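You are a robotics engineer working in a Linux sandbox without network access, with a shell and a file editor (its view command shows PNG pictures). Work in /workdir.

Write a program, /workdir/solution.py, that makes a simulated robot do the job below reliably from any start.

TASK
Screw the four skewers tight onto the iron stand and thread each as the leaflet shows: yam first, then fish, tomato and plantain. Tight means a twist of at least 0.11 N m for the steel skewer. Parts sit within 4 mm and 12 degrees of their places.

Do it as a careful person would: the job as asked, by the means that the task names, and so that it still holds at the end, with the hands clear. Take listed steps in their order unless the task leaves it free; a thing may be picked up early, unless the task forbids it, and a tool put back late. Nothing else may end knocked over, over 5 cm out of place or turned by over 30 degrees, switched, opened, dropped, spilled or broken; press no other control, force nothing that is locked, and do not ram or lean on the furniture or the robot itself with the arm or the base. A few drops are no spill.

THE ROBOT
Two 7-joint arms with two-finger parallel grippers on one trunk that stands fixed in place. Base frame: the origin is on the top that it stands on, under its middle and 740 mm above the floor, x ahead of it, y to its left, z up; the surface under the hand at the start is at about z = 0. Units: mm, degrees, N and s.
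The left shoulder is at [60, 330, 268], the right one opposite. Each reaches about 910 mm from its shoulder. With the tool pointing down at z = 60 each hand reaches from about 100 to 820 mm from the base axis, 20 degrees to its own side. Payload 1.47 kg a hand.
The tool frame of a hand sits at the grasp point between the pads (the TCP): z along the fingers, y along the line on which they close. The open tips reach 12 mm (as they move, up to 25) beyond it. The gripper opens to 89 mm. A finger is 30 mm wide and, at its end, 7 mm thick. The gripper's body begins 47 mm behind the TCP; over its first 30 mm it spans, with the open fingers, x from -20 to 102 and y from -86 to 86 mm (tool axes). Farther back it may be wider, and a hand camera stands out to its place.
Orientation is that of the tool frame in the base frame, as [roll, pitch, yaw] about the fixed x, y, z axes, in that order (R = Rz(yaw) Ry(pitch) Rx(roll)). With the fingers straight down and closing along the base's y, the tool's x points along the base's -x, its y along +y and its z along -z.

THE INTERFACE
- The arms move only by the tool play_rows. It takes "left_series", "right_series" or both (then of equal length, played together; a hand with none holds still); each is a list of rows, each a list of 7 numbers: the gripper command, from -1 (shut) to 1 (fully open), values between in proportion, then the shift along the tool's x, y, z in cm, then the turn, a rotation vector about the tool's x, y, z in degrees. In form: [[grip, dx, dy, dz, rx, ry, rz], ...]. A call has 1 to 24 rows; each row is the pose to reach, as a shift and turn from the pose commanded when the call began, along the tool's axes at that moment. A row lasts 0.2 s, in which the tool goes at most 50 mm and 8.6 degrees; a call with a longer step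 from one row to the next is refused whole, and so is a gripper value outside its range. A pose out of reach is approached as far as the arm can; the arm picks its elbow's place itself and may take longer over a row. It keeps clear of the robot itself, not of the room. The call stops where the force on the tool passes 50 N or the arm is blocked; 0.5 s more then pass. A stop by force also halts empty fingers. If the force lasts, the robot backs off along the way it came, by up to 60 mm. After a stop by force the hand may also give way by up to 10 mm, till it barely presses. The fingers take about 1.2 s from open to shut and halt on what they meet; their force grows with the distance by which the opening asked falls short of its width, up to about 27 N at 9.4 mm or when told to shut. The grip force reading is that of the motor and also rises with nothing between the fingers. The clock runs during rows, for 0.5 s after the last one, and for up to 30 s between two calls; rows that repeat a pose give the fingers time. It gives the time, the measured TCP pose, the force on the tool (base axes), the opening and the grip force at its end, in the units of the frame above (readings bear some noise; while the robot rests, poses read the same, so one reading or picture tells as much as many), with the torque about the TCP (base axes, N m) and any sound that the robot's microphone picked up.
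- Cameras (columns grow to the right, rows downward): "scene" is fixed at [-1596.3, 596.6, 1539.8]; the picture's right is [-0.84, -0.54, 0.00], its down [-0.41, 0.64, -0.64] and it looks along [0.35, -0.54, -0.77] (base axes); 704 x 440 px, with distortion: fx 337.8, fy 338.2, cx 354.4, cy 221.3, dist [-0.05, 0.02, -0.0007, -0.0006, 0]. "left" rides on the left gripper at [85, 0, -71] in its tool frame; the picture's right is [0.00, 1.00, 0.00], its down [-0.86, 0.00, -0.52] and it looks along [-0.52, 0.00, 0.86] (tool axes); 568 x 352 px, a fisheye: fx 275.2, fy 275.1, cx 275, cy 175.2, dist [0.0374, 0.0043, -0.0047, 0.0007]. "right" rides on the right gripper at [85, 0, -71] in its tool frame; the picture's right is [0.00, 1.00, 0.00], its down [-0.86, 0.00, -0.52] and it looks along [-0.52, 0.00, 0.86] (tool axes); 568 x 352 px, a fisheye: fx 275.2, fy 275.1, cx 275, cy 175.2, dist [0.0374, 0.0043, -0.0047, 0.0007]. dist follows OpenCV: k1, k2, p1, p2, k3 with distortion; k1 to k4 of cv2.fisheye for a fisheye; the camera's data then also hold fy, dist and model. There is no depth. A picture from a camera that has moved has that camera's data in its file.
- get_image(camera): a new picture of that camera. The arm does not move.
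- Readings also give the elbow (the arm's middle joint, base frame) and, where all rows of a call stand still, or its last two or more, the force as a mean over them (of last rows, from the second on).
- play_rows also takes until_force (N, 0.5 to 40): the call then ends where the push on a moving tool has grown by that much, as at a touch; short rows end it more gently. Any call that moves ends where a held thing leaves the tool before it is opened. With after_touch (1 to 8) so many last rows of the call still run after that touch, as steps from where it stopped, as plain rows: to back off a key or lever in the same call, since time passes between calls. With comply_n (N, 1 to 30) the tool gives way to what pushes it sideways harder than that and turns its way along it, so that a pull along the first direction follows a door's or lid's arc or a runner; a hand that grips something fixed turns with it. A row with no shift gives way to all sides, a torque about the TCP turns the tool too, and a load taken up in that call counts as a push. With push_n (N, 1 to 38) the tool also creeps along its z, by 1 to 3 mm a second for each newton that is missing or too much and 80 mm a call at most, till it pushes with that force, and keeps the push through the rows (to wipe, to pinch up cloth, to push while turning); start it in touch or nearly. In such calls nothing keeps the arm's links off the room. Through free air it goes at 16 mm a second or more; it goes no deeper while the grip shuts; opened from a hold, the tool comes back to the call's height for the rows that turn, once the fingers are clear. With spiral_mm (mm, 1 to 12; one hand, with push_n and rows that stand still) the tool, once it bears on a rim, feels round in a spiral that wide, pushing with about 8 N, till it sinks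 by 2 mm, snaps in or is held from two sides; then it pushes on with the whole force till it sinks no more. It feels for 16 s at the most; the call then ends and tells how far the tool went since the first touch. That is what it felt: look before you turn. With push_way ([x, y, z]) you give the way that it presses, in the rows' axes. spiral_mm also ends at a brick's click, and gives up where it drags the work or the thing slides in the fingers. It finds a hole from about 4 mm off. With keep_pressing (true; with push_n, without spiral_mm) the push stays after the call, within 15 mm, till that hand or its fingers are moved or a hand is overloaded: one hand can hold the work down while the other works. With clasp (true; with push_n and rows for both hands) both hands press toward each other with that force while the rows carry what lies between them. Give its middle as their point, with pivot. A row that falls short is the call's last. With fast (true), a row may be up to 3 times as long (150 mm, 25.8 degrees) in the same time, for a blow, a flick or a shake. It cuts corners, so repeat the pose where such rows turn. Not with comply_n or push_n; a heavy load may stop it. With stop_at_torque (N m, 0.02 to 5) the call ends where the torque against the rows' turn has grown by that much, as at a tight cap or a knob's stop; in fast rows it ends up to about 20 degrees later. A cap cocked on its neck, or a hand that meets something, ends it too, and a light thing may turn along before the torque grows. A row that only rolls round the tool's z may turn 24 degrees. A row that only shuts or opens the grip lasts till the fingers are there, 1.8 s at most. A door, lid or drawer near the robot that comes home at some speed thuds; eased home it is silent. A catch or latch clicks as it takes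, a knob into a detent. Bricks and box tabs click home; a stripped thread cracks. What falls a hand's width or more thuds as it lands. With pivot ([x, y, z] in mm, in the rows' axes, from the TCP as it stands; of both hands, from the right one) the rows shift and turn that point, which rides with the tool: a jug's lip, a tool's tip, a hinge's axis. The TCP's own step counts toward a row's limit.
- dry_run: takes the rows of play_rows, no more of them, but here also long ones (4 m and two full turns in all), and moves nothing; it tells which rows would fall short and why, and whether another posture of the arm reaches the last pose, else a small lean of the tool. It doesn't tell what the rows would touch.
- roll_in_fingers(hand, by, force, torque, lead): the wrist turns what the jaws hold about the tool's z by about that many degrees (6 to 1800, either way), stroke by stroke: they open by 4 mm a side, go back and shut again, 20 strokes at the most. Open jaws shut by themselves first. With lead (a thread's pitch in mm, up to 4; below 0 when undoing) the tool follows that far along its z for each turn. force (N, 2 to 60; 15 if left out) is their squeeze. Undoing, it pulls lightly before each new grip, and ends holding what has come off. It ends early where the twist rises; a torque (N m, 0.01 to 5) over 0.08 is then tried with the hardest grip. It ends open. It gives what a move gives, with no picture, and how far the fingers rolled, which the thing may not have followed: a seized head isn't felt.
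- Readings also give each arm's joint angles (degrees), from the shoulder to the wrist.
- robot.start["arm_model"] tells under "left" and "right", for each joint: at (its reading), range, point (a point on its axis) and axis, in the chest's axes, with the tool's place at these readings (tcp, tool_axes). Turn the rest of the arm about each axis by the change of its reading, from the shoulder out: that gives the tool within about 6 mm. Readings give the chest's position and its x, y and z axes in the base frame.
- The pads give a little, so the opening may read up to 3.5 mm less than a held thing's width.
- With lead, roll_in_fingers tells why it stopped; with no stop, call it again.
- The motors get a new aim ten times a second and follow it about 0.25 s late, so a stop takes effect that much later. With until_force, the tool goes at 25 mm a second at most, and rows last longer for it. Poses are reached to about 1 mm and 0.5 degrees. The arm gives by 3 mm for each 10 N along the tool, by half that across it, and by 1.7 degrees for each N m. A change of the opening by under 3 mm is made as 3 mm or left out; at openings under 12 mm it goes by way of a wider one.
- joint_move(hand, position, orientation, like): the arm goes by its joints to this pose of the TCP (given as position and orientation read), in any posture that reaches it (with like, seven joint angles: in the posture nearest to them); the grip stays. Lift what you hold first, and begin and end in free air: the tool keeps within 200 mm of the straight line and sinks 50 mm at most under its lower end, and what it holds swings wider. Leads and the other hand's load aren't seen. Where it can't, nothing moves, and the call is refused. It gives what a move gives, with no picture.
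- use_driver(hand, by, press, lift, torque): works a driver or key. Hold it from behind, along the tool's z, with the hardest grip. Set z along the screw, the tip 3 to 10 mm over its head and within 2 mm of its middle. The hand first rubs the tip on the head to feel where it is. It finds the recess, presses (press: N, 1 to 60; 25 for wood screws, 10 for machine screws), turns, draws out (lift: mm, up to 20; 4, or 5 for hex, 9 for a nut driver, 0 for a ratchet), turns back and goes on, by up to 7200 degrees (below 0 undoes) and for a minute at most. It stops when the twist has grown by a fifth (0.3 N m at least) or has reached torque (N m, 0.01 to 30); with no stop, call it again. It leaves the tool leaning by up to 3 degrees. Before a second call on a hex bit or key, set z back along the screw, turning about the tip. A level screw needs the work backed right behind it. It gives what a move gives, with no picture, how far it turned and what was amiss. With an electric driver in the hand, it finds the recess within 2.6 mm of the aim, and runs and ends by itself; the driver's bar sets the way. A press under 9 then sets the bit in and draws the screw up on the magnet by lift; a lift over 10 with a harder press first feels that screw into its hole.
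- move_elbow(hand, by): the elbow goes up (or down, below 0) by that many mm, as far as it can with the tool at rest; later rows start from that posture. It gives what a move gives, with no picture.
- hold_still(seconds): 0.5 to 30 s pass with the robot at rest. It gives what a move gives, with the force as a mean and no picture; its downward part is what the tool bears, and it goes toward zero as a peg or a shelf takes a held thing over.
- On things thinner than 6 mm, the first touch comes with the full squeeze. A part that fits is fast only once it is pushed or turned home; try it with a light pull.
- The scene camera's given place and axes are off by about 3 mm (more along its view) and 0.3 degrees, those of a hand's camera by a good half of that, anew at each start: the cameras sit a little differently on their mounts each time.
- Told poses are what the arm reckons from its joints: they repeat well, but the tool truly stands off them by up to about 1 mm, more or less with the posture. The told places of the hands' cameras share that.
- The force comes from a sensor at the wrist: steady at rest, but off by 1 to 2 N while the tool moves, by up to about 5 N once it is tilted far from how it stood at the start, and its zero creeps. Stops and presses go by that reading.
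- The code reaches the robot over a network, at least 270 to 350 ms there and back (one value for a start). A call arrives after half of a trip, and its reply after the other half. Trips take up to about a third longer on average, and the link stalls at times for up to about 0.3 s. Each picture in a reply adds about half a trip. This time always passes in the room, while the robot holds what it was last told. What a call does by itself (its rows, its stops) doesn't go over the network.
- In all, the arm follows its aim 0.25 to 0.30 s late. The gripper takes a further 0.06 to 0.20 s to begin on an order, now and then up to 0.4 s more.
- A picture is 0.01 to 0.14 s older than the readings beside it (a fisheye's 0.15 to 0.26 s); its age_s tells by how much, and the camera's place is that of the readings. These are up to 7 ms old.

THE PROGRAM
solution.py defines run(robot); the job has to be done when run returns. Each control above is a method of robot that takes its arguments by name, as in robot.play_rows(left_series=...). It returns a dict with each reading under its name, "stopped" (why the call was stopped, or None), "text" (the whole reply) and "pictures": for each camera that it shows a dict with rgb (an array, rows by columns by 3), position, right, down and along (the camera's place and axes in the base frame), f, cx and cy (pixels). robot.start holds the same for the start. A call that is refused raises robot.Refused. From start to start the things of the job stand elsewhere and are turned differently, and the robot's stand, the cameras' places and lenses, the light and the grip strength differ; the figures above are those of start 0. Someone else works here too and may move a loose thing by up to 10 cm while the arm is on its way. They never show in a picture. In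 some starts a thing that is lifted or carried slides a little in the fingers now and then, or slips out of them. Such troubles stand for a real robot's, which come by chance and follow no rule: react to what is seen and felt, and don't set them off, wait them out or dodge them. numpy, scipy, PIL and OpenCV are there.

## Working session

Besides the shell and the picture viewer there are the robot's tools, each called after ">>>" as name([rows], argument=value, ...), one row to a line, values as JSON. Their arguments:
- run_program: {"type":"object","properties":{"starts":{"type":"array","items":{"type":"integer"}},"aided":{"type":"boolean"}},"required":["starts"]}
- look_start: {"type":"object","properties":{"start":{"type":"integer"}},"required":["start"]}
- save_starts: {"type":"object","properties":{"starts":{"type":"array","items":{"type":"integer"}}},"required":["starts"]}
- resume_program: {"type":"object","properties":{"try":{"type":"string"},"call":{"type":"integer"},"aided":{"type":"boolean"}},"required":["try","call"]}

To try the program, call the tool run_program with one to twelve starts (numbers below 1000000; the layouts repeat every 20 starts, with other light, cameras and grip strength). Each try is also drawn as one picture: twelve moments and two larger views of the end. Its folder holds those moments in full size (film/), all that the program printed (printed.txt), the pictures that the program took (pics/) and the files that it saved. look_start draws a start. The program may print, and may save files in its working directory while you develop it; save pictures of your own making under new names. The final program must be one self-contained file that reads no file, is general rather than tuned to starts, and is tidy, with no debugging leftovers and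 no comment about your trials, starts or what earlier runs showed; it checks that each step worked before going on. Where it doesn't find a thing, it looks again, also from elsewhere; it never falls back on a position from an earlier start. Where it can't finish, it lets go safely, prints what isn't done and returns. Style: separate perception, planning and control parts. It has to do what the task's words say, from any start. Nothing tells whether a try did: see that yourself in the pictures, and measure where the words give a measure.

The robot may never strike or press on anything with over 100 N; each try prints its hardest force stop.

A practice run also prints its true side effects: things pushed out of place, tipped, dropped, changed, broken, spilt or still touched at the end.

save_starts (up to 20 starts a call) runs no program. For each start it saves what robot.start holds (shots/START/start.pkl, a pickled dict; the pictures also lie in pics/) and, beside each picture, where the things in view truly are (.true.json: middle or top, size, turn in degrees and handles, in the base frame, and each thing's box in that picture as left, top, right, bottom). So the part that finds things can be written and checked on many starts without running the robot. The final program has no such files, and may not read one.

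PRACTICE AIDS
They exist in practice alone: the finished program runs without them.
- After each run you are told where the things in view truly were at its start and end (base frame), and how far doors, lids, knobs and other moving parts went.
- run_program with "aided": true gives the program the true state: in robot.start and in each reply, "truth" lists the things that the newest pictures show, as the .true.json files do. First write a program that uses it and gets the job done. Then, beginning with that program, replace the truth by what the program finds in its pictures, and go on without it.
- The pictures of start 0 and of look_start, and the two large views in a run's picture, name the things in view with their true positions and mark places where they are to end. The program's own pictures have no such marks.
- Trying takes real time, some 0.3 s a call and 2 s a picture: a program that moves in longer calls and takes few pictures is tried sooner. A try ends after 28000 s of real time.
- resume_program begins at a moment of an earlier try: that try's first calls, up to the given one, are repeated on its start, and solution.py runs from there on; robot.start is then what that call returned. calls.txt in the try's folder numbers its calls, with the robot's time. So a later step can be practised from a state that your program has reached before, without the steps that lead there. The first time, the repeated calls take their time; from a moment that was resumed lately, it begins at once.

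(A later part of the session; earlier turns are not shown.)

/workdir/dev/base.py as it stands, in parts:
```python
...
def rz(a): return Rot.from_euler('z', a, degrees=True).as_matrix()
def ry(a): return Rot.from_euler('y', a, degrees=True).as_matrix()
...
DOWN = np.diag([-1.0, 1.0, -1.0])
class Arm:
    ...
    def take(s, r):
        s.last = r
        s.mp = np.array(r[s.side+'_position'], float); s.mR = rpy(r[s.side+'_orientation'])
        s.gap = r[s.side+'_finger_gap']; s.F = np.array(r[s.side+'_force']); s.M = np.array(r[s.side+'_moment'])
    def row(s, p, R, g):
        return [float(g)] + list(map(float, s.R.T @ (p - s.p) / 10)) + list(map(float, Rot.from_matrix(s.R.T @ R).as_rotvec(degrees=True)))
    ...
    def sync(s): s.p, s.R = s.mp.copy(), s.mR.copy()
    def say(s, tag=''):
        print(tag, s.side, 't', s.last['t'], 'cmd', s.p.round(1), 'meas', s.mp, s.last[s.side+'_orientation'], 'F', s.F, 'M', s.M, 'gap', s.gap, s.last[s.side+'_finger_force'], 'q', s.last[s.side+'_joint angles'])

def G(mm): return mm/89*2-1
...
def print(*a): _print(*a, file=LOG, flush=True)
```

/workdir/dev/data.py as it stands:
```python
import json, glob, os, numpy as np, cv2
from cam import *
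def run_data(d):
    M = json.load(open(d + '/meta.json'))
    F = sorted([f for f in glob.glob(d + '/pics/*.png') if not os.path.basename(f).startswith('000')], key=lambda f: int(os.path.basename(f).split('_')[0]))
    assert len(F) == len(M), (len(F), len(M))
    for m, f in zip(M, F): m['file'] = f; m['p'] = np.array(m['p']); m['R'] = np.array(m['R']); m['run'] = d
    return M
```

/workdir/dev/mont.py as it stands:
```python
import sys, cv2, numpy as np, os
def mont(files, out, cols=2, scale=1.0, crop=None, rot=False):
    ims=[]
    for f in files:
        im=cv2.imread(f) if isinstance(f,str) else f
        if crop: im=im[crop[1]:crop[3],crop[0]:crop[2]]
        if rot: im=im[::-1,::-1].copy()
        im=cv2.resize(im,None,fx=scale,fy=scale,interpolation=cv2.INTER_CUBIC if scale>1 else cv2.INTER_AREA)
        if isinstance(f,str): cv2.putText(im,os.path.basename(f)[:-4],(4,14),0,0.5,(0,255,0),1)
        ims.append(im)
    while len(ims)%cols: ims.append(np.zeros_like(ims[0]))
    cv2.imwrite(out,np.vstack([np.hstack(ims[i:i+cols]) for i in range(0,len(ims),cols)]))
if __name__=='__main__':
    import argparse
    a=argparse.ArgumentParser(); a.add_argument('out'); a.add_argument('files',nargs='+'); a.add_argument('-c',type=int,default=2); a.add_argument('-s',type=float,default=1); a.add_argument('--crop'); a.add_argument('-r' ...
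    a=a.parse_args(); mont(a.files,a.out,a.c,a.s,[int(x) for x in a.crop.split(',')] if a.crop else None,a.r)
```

```bash
cd /workdir; grep -v "  T \|EXTRA\|as much as" runs/014_start203/log.txt | cut -c1-200 | sed -n 1,32p; grep -A3 -B1 "tomato 2.5" runs/014_start210/log.txt | grep -v EXTRA | cut -c1-250; grep -B1 -A3 "yam 6 lost" runs/014_start200/log.txt | cut -c1-250;  grep -B1 -A1 "right hand" runs/014_start204/log.txt | cut -c1-250; cd dev; python3 - <<'E'
from data import *
from mont import mont
M=run_data('../runs/014_start203')
f=[m['file'] for m in M if m['tag'].startswith('skewer')]
mont(f[:4]+f[5:9]+[m['file'] for m in M if m['tag'].startswith('tilt')][:2]+[m['file'] for m in M if m['tag'] in('survey','lost')][:2],'../pics/m1.png',4,0.85)
E
```

```text
stand -91.0
skewer 0 err [-0.4 -0.2 -0.6] gap 4.8 F [ 1.1 -0.5  0.1] 26.4 t 11.6
  gap 4.8 []
  try 0 0 [ 0.  -0.   0.1] foot [ 0.4 -0.5 19.5] dF [ 0.3 -0.3  0.5] []
  turn 260 [ 262.2 -158.5  109.4] F [ 2.4 -1.5  0.3] M [ 0.05 -0.04 -0.01] gap 4.8 None []
  turn 260 [ 262.6 -158.7  108.8] F [ 3.1 -2.1  0. ] M [ 0.01 -0.03  0.02] gap 4.8 None []
  turn 260 [ 262.5 -158.5  108.5] F [ 3.  -0.2  0.3] M [ 0.01 -0.02  0.02] gap 4.8 None []
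  turn 260 [ 262.3 -158.6  107. ] F [ 2.3 -1.3  0.1] M [ 0.02 -0.04  0.02] gap 4.8 None []
  turn 260 [ 261.7 -158.2  107. ] F [0.3 0.  0. ] M [ 0.07  0.   -0.02] gap 4.8 None []
  low [ 0.2 -0.2 -0. ] left t 75.2 cmd [ 260.7 -151.2   46.8] meas [ 260.9 -151.5   46.8] [179.9, -44.7, -83.8] F [-0.2 -0.4  0.3] M [ 0.07 -0.02  0.03] gap 36.1 0.0 q [91.7, 21.5, -24.4, 131.5, 133.2
  low [-0.5  0.4 -0.3] left t 97.6 cmd [ 260.9 -151.2   46.8] meas [ 260.3 -150.9   46.5] [179.7, -44.7, -83.6] F [ 0.  -0.2  0.1] M [ 0.03 -0.02  0.01] gap 35.6 0.0 q [89.4, 21.1, -22.1, 131.4, 133.4
skewer 1 err [-0.5  0.2  0.5] gap 4.8 F [ 0.2 -0.1  0.4] 26.9 t 126.4
  gap 4.8 []
  try 0 0 [0.4 0.2 0.1] foot [ 1.2 -0.5 22.4] dF [ 1.8 -3.6 -2.5] []
  try 1.5 0 [-0.3  0.5  0.1] foot [ 1.4 -0.1 22.4] dF [-0.1  0.3  0.8] []
  try -1.5 0 [0.2 0.2 0.2] foot [-0.3  0.1 28.1] dF [ 0.8 -0.1  0.5] []
  try 0 1.5 [-0.1  0.   0.2] foot [ 0.8  0.7 27.4] dF [0.  0.  0.3] []
  try 0 -1.5 [0.3 0.4 0.2] foot [ 0.7 -0.1 27.2] dF [0.3 0.2 0. ] []
  try 3 0 [0.2 0.3 0.1] foot [ 2.6 -0.1 27.7] dF [-0.6  0.2  0.3] []
  try -3 0 [ 0.2 -0.5  0.3] foot [-2.8  0.2 29.1] dF [0.1 0.1 1.1] []
  try 0 3 [ 0.2  0.4 -0.3] foot [ 0.3  2.5 29.4] dF [-0.4  0.2  1. ] []
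  try 0 -3 [ 0.3 -0.4 -0.4] foot [ 0.3 -3.3 29.2] dF [ 0.2 -0.9  0.8] []
NO INSERT
CARRY yam 3.5 ok [([0.0, 1.0, 17.0], 0, 4.6), ([0.0, 0.0, 17.0], 0, 5.0), ([0.0, 1.0, 16.0], 0, 4.8), ([1.0, 0.0, 16.0], 0, 4.7), ([1.0, 1.0, 17.0], 0, 5.0)]
CARRY yam 6 lost [([-1.0, -1.0, 36.0], 0, 0.2), ([0.0, -0.0, 180.0], 0, 0.1)]
    [([256.0, 203.0, 15.0], -90.0, 0), ([258.0, 145.0, 15.0], -90.0, 0), ([258.0, 87.0, 15.0], -90.0, 0), ([258.0, 29.0, 15.0], -90.0, 0)] 223.5
CARRY yam 2.5 ok [([1.0, 1.0, 16.0], 0, 3.2), ([1.0, 1.0, 16.0], 0, 3.4), ([1.0, 1.0, 17.0], 0, 3.2), ([1.0, 0.0, 16.0], 0, 3.6), ([1.0, 1.0, 16.0], 0, 3.4)]
CARRY yam 3.5 ok [([0.0, 1.0, 16.0], 0, 6.8), ([1.0, 0.0, 15.0], 0, 6.9), ([1.0, 1.0, 16.0], 0, 7.0), ([1.0, 0.0, 16.0], 0, 7.1), ([0.0, 1.0, 16.0], 0, 6.7)]
MOVED plantain [322. 203.   0.] {'name': 'plantain chunk', 'centre': [346.0, 183.0, 14.0], 'size': [33.0, 33.0, 20.0], 'yaw': -92.0, 'tilt': 0, 'foot_top_z': [4.0, 24.0]}
CARRY plantain 6 ok [([0.0, 0.0, 18.0], 0, 10.2), ([0.0, 0.0, 17.0], 0, 11.1), ([-0.0, 0.0, 18.0], 0, 10.5), ([-1.0, 1.0, 18.0], 0, 9.9), ([-1.0, 0.0, 17.0], 0, 10.9)]
CARRY plantain 2.5 lost [([-0.0, 0.0, 34.0], 0, 0.6), ([-0.0, 1.0, 181.0], 0, 0.0)]
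    [([346.0, 183.0, 14.0], -92.0, 0), ([321.0, 145.0, 14.0], -90.0, 0), ([322.0, 86.0, 14.0], -90.0, 0)] 289.6
CARRY tomato 2.5 lost [([-0.0, 0.0, 14.0], 0, 1.0), ([3.0, -7.0, 179.0], 0, 0.1)]
    [([244.0, -432.0, 17.0], -93.0, 0), ([295.0, -432.0, 17.0], -100.0, 0), ([360.0, -438.0, 17.0], -93.0, 0), ([418.0, -441.0, 17.0], -93.0, 0)] 494.9
STOPPED stopped in row 3 (left hand): the held thing left the tool; the commanded pose is now the measured one
CARRY yam 6 lost [([0.0, -0.0, 35.0], 1, 5.6), ([1.0, -1.0, 108.0], 0, 0.0)]
    [([209.0, 202.0, 15.0], -90.0, 0), ([209.0, 144.0, 15.0], -90.0, 0), ([234.0, 67.0, 15.0], -91.0, 0), ([209.0, 28.0, 15.0], -90.0, 0)] 292.0
CARRY yam 2.5 ok [([0.0, 0.0, 16.0], 0, 3.5), ([0.0, -1.0, 16.0], 0, 3.0), ([-0.0, 0.0, 16.0], 0, 3.8), ([-1.0, -0.0, 16.0], 0, 3.3), ([-1.0, -0.0, 16.0], 0, 3.4)]
STOPPED stopped in row 4 (left hand): the force on the tool passed its limit at 50 N (the readings are from after the stop); the commanded pose is now the measured one
CARRY fish 6 ok [([1.0, 1.0, 16.0], 0, 15.5), ([1.0, 1.0, 17.0], 0, 15.4), ([2.0, 0.0, 17.0], 0, 15.7), ([2.0, 0.0, 17.0], 0, 15.8), ([1.0, 1.0, 17.0], 0, 15.5)]
STOPPED stopped in row 1 (right hand): the held thing left the tool; the commanded pose is now the measured one
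CARRY tomato 2.5 ok [([0.0, 0.0, 14.0], 0, 0.1), ([1.0, 1.0, 14.0], 0, 0.6), ([1.0, 0.0, 14.0], 0, 0.3), ([1.0, 0.0, 14.0], 0, 0.0), ([1.0, 0.0, 14.0], 0, 0.1)]
```

View /workdir/pics/m1.png

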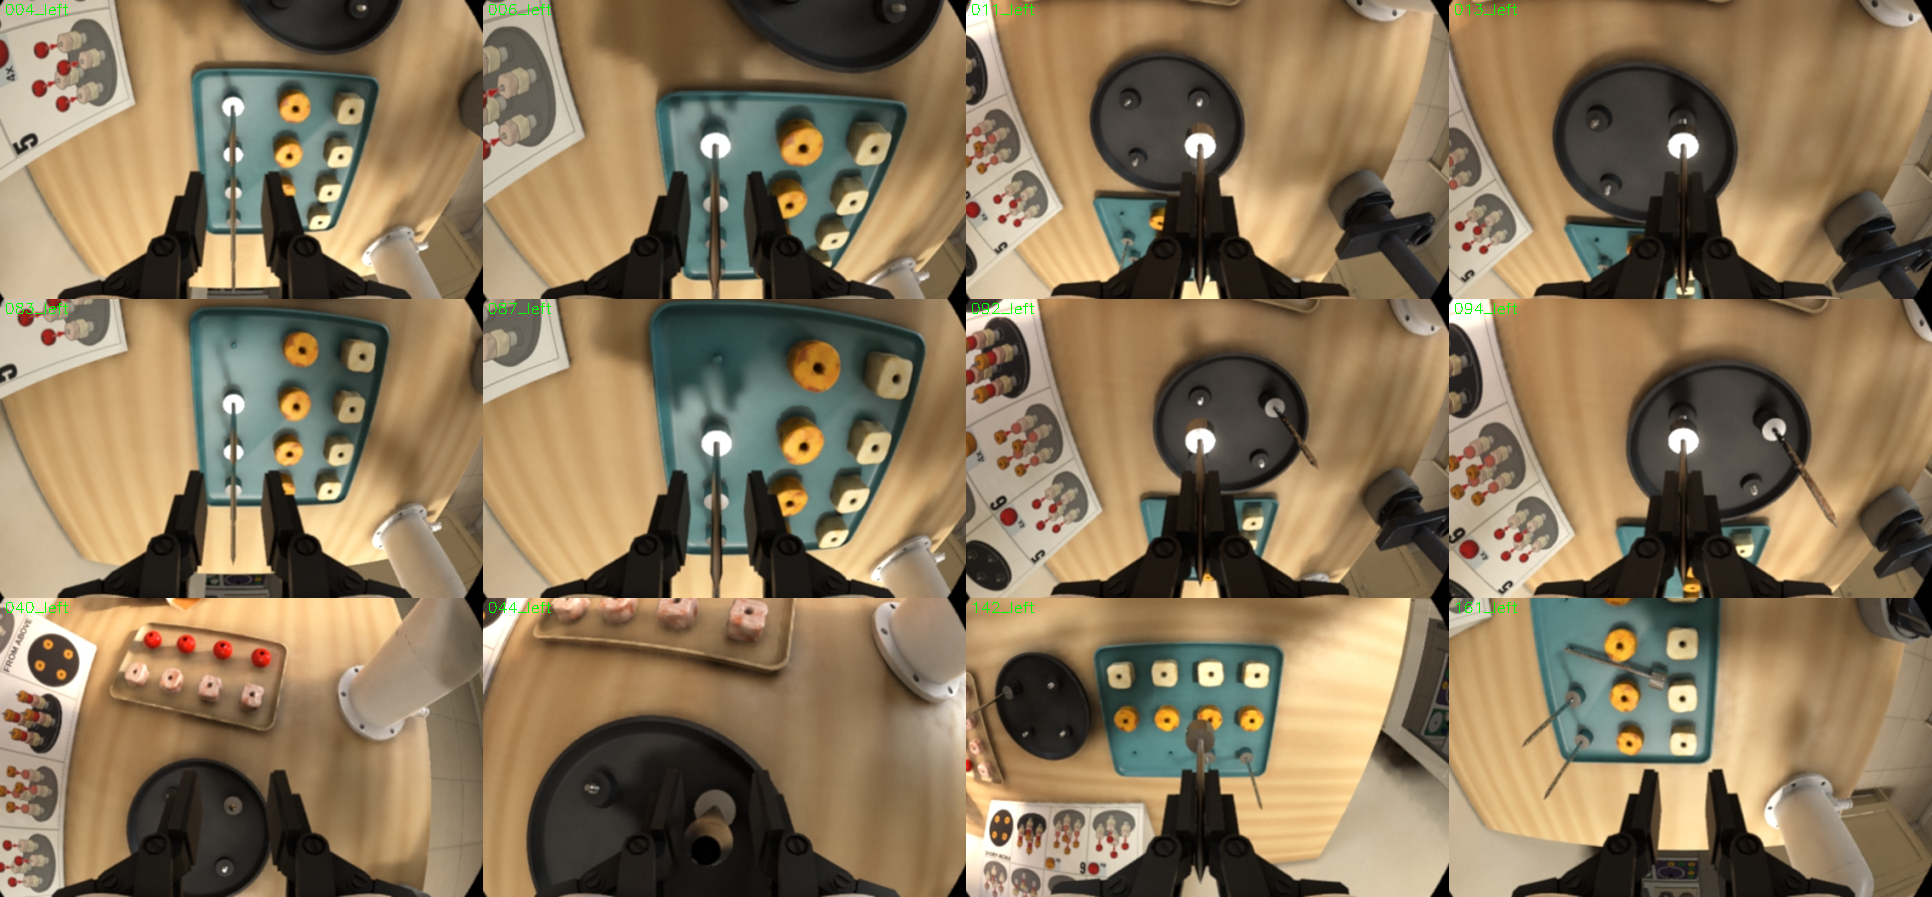

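```bash
cd /workdir; cat > dev/aided3.py <<'E'
META = []
def run(robot):
    try: job(robot)
    finally: json.dump(META, open('meta.json', 'w'))

def job(robot):
    L, R = Arm(robot, 'left'), Arm(robot, 'right')
    S = {'truth': robot.start['truth']}
    def things(n): return [t for t in S['truth'] if n in t['name']]
    def extra(r): return [l[:100] for l in r['text'].split('\n') if not l.startswith(('left', 'right', 'chest', 't:', 'stops so'))]
    def shot(a, tag, **kw):
        r = robot.get_image(camera=a.side); S['truth'] = r['truth']
        META.append(dict(tag=tag, side=a.side, p=a.mp.tolist(), R=a.mR.tolist(), gap=a.gap, q=a.last[a.side + '_joint angles'], truth=[{k: t[k] for k in ('name', 'centre', 'yaw', 'tilt')} for t in r['truth']], **kw))
    def go(a, *x, **k):
        r = a.go(*x, **k); e = extra(r); S['truth'] = r['truth']
        if e and not r['stopped']: print('   EXTRA', e)
        d = np.linalg.norm(a.p - a.mp); ang = Rot.from_matrix(a.R.T @ a.mR).magnitude() * 57.3
        if d > 4 or ang > 3: a.say('SHORT %.1f %.1f' % (d, ang)); a.sync()
        return r
    def settle(a, p, off=np.zeros(3), tol=0.6):
        for i in range(3):
            e = p - (a.mp + a.mR @ off); 
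            if np.hypot(*e[:2]) < tol: break
            go(a, a.p + e * [0.8, 0.8, 0])
        return (a.mp + a.mR @ off - p).round(1)
    def stand():
        if things('stand'): S['stand'] = things('stand')[0]
        t = S['stand']; y = (t['yaw'] + 45) % 90 - 45
        c = np.array(t['centre'][:2] + [0])
        return c, y, [c + rz(y + a) @ [55, 0, 0] for a in (225, 315, 135, 45)]
    def turn(by, g, shift=np.zeros(3)):
        n = int(np.ceil(abs(by) / 23))
        rows = [[g, 0, 0, 0, 0, 0, 0]] + [L.row(L.p + shift * (i + 1) / n, L.R, g)[:4] + [0, 0, by * (i + 1) / n] for i in range(n)]
        r = robot.play_rows(left_series=rows); L.take(r); L.grip = g; S['truth'] = r['truth']
        L.p, L.R = L.p + shift, L.R @ rz(by)
        if r['stopped']: print('TURN STOP', r['stopped'])
    def sk(A): return [(t['centre'][2], int((t['yaw'] - S['stand']['yaw'] + 180) % 360 - 180)) for t in things('steel') if np.hypot(*(t['centre'] - A)[:2]) < 9]
    PL, PR = [300, 300, 240], [330, -500, 260]
    c = stand()[0]; print('stand', stand()[:2])
    yams = np.array(sorted([t['centre'] for t in things('yam')], key=lambda p: p[1]))
    u = (yams[-1] - yams[0]); u /= np.linalg.norm(u); v = np.array([u[1], -u[0], 0]); m = yams.mean(0) * [1, 1, 0]
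    pegs = [m + v * 128 + u * k for k in (-87, -29, 29, 87)]
    go(L, [265, 190, 240], DOWN); shot(L, 'survey', pegs=np.array(pegs).tolist())
    go(R, [265, -420, 240], DOWN); shot(R, 'survey')
    go(R, [265, -260, 240], DOWN); shot(R, 'survey')
    go(R, c + [0, 0, 130], DOWN); shot(R, 'cal')
    go(R, c + [0, 0, 130], rz(-90) @ DOWN); shot(R, 'cal')
    go(R, c + [0, 0, 130], rz(-175) @ DOWN); shot(R, 'cal')
    go(R, c + [0, 0, 220], rz(-90) @ DOWN); shot(R, 'cal')
    go(R, [330, -600, 260]); shot(R, 'away'); go(R, PR)
    go(L, [265, 20, 240], DOWN); shot(L, 'survey', pegs=np.array(pegs).tolist())
    go(L, c + [0, 0, 220], rz(90) @ DOWN); shot(L, 'cal')
    go(L, c + [0, 0, 130], rz(175) @ DOWN); shot(L, 'cal')
    go(L, c + [0, 0, 130], rz(90) @ DOWN); shot(L, 'cal')
    go(L, c + [0, 0, 130], DOWN); shot(L, 'cal')
    go(L, c + [0, 0, 190], rz(45) @ DOWN)
    for i, P in enumerate(pegs):
        Y = rz(90) @ DOWN
        go(L, P + [0, 0, 175], Y, grip=G(28)); shot(L, 'skewer_hover', at=P.tolist())
        near = [t for t in things('steel') if np.hypot(*(t['centre'] - P)[:2]) < 45]
        if near:
            Q = np.array(near[0]['centre'][:2] + [0])
            if np.linalg.norm(Q - P) > 3: print('MOVED skewer', P, near)
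            P = Q
        r = go(L, P + [0, 0, 95], step=15); e = settle(L, P + [0, 0, 95], tol=0.8)
        go(L, grip=-1); shot(L, 'skewer_gripped', at=P.tolist()); print('skewer', i, 'gap', L.gap, 'F', L.F, L.last['left_finger_force'], 't', L.last['t'])
        if L.gap < 3: print('NO SKEWER'); go(L, P + [0, 0, 175], grip=G(30)); return
        off = L.mR.T @ (P + [0, 0, 4] - L.mp); off[1] = 0
        go(L, P + [0, 0, 175])
        A = stand()[2][i]
        go(L, A + [0, 0, 175]); go(L, A + [0, 0, 140]); shot(L, 'skewer_over', at=A.tolist(), off=off.tolist())
        if L.gap < 3: print('LOST SKEWER'); shot(L, 'lost'); print(things('steel')); return
        for t in things('steel'):
            if t['centre'][2] > 85:
                rel = L.mR.T @ (t['centre'] - L.mp); print('  rel', rel.round(1), t['tilt']); off[2] = rel[2] + 62
        A = stand()[2][i]
        ok = False
        for dx, dy in [(0, 0), (1.2, 0), (-1.2, 0), (0, 1.2), (0, -1.2), (2.4, 0), (-2.4, 0), (0, 2.4), (0, -2.4)]:
            T = A + [dx, dy, 32]
            go(L, T - Y @ off, Y, step=15); e = settle(L, T, off)
            F0 = L.F
            go(L, L.p - [0, 0, 17], step=2, until_force=2.5); print('  try', dx, dy, e, 'foot', (L.mp + L.mR @ off - A).round(1), 'dF', (L.F - F0).round(1), sk(A))
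            if (L.mp + L.mR @ off)[2] < 23: ok = True; break
            go(L, L.p + [0, 0, 5])
        if not ok: print('NO INSERT'); return
        X = (L.mp + L.mR @ off) * [1, 1, 0]
        go(L, grip=G(16)); go(L, (A + X) / 2 + [0, 0, 109], Y); F0 = L.F; turn(-150, G(16)); out = []
        for k in range(6):
            go(L, grip=-1); Fa = L.F - F0
            turn(260, -1); Fb = L.F - F0; out.append((Fa[:2].round(1).tolist(), Fb.round(1).tolist(), sk(A)))
            turn(-260 if k < 5 else -110, G(16), (Fa + Fb) * [0.15, 0.15, 0] - [0, 0, 0.5])
        print('  strokes', out, (L.p - A).round(1))
        go(L, A + [0, 0, 185], grip=G(36))
        C = np.array([-15, 0, 25.])
        def pose(phi, z):
            Ro = rz(phi) @ ry(45) @ DOWN
            return A + [0, 0, z] - Ro @ C, Ro
        c, sy, A = stand(); A = A[i]
        phi = min(90, 95 + sy)
        go(L, *pose(phi, 165)); shot(L, 'tilt_high', at=A.tolist()); go(L, *pose(phi, 45), step=25); out = []
        for rep, steps in enumerate(((20,), (4, 8, 12))):
            go(L, *pose(phi, 18.5), step=8); e = settle(L, A + [0, 0, 18.5], C, 0.8); d = L.p - pose(phi, 18.5)[0]
            F0, M0 = L.F, L.M
            def tq(tag): out.append('%s:%.2f%s' % (tag, (L.M - M0)[2] + np.cross((L.mp - A) / 1000, L.F - F0)[2], [s[1] for s in sk(A)]))
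            go(L, grip=-1); tq('shut')
            for ph in steps:
                p, Ro = pose(phi - ph, 18.5); go(L, p + d, Ro, astep=2.5); tq(ph)
            go(L, grip=G(36)); tq('open')
        print('  tight', ' '.join(out))
        go(L, L.p + [0, 0, 150]); go(L, A + [0, 0, 200], Y)
    shot(L, 'mounted')
    for name, a, w, yaw0, zr in (('yam', L, 31, 90, 100), ('fish', R, 29, -90, 100), ('tomato', R, 29, -90, 104), ('plantain', L, 33, 90, 128)):
        base = np.array([60, 330 if a is L else -330, 0]); spot = None
        if name != 'tomato': go(a, [265, 100 if a is L else -370, 240], DOWN if name == 'plantain' else rz(yaw0) @ DOWN); shot(a, 'resurvey')
        def grip():
            g = w - 3
            for k in range(3):
                go(a, grip=G(g)); f = a.last[a.side + '_finger_force']; print('  grip', g, a.gap, f)
                if f > 2.5: break
                go(a, grip=G(w + 3)); g -= 1
        i = 0
        for attempt in range(9):
            if i == 4: break
            c = stand()[0]
            cand = [t for t in things(name) if t['centre'][2] < 22 and t['tilt'] < 10 and np.linalg.norm(np.subtract(t['centre'][:2], c[:2])) > 95]
            if not cand: print('none left', name); break
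            t = max(cand, key=lambda t: np.hypot(*(t['centre'] - base)[:2]))
            for look in range(3):
                P = np.array(t['centre'][:2] + [0]); dyaw = (t['yaw'] + 45) % 90 - 45 if name in ('yam', 'fish') else 0
                Y = rz(yaw0 + dyaw) @ DOWN; r0 = np.linalg.norm(P - base); H = base + (P - base) * max(1, 225 / r0) if r0 < 185 else P
                if look == 0: go(a, H + [0, 0, 190], Y, grip=G(w + 14))
                go(a, H + [0, 0, 85], Y); shot(a, 'hover', name=name, at=P.tolist())
                t = min(things(name), key=lambda t: np.linalg.norm(np.subtract(t['centre'], P + [0, 0, 15])))
                if np.linalg.norm(np.subtract(t['centre'][:2], P[:2])) < 2.5: break
                print('MOVED', name, P, t['centre'])
            P = np.array(t['centre'][:2] + [0])
            if r0 < 185:
                tilt = np.degrees(np.arcsin((235 - r0) / 247)); Y = rz(2 * yaw0 + dyaw) @ ry(-tilt) @ DOWN
                z = 7 + 9 * np.cos(np.radians(tilt)) + 15 * np.sin(np.radians(tilt)); o = Y @ [0, 0, 16]
                if name == 'fish': w = 32
                go(a, P + [0, 0, 75] - o, Y, grip=G(w + 14)); a.say('  lean above'); go(a, P + [0, 0, z] - o, step=8, until_force=4); a.say('  lean low'); grip()
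                go(a, P + [0, 0, z + 40] - o); go(a, spot + [0, 0, z + 40] - o); go(a, spot + [0, 0, z] - o, step=8, until_force=3); go(a, grip=G(w + 14)); go(a, spot + [0, 0, 110] - o)
                if name == 'fish': w = 29
                print('RELOCATED', name, P, spot, [(t['centre'], t['yaw'], t['tilt']) for t in things(name) if t['centre'][2] < 22]); continue
            if r0 > 230: spot = P
            r = go(a, P + [0, 0, 31], step=8, until_force=4)
            if r['stopped']: a.say('hit')
            if r0 < 205: a.say('  near %.0f' % r0)
            print(name, i, a.last['t']); grip(); shot(a, 'gripped', name=name, at=P.tolist())
            t = min(things(name), key=lambda t: np.linalg.norm(t['centre'] - a.mp)); rel0 = a.mR.T @ (t['centre'] - a.mp)
            go(a, P + [0, 0, 192])
            c, sy, studs = stand(); A = studs[i]; Y = rz(yaw0 + sy) @ DOWN
            go(a, A + [0, 0, 192], Y); shot(a, 'held', name=name, at=A.tolist())
            t = min(things(name), key=lambda t: np.linalg.norm(t['centre'] - a.mp)); rel = a.mR.T @ (t['centre'] - a.mp)
            if np.abs(rel - rel0).max() > 1.8 or t['tilt'] > 2: print('SLID', name, (rel - rel0).round(1), t['tilt'], a.last[a.side + '_finger_force'])
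            if np.linalg.norm(rel) > 45: print('LOST', name, [(t['centre'], t['yaw'], t['tilt']) for t in things(name)]); go(a, [265, 100 if a is L else -370, 240], DOWN); shot(a, 'lost'); continue
            off = rel0 * [1, 0, 0] + [0, 0, rel[2] + 11]
            A = stand()[2][i]
            go(a, A + [0, 0, 148] - Y @ off); e = settle(a, A + [0, 0, 148], off, 0.9); F0 = a.F
            r = go(a, a.p - [0, 0, 20], step=3, until_force=2.5); s1 = r['stopped']; F1 = a.F - F0
            r = go(a, [a.p[0], a.p[1], zr], step=10, until_force=4); print('  placed', e, 'dF', F1.round(1), (a.F - F0).round(1), bool(s1), bool(r['stopped']))
            if i == 1: shot(a, 'on', name=name, at=A.tolist())
            go(a, grip=G(w + 9), hold=1); go(a, A + [0, 0, 185]); shot(a, 'after', name=name, at=A.tolist())
            i += 1
        if name == 'yam': go(L, PL)
        if name == 'tomato': go(R, PR)
    go(L, [275, 100, 240], DOWN); shot(L, 'end'); print('t', L.last['t'])
E
cat dev/base.py dev/aided3.py > solution.py
```

```text
(no output)
```

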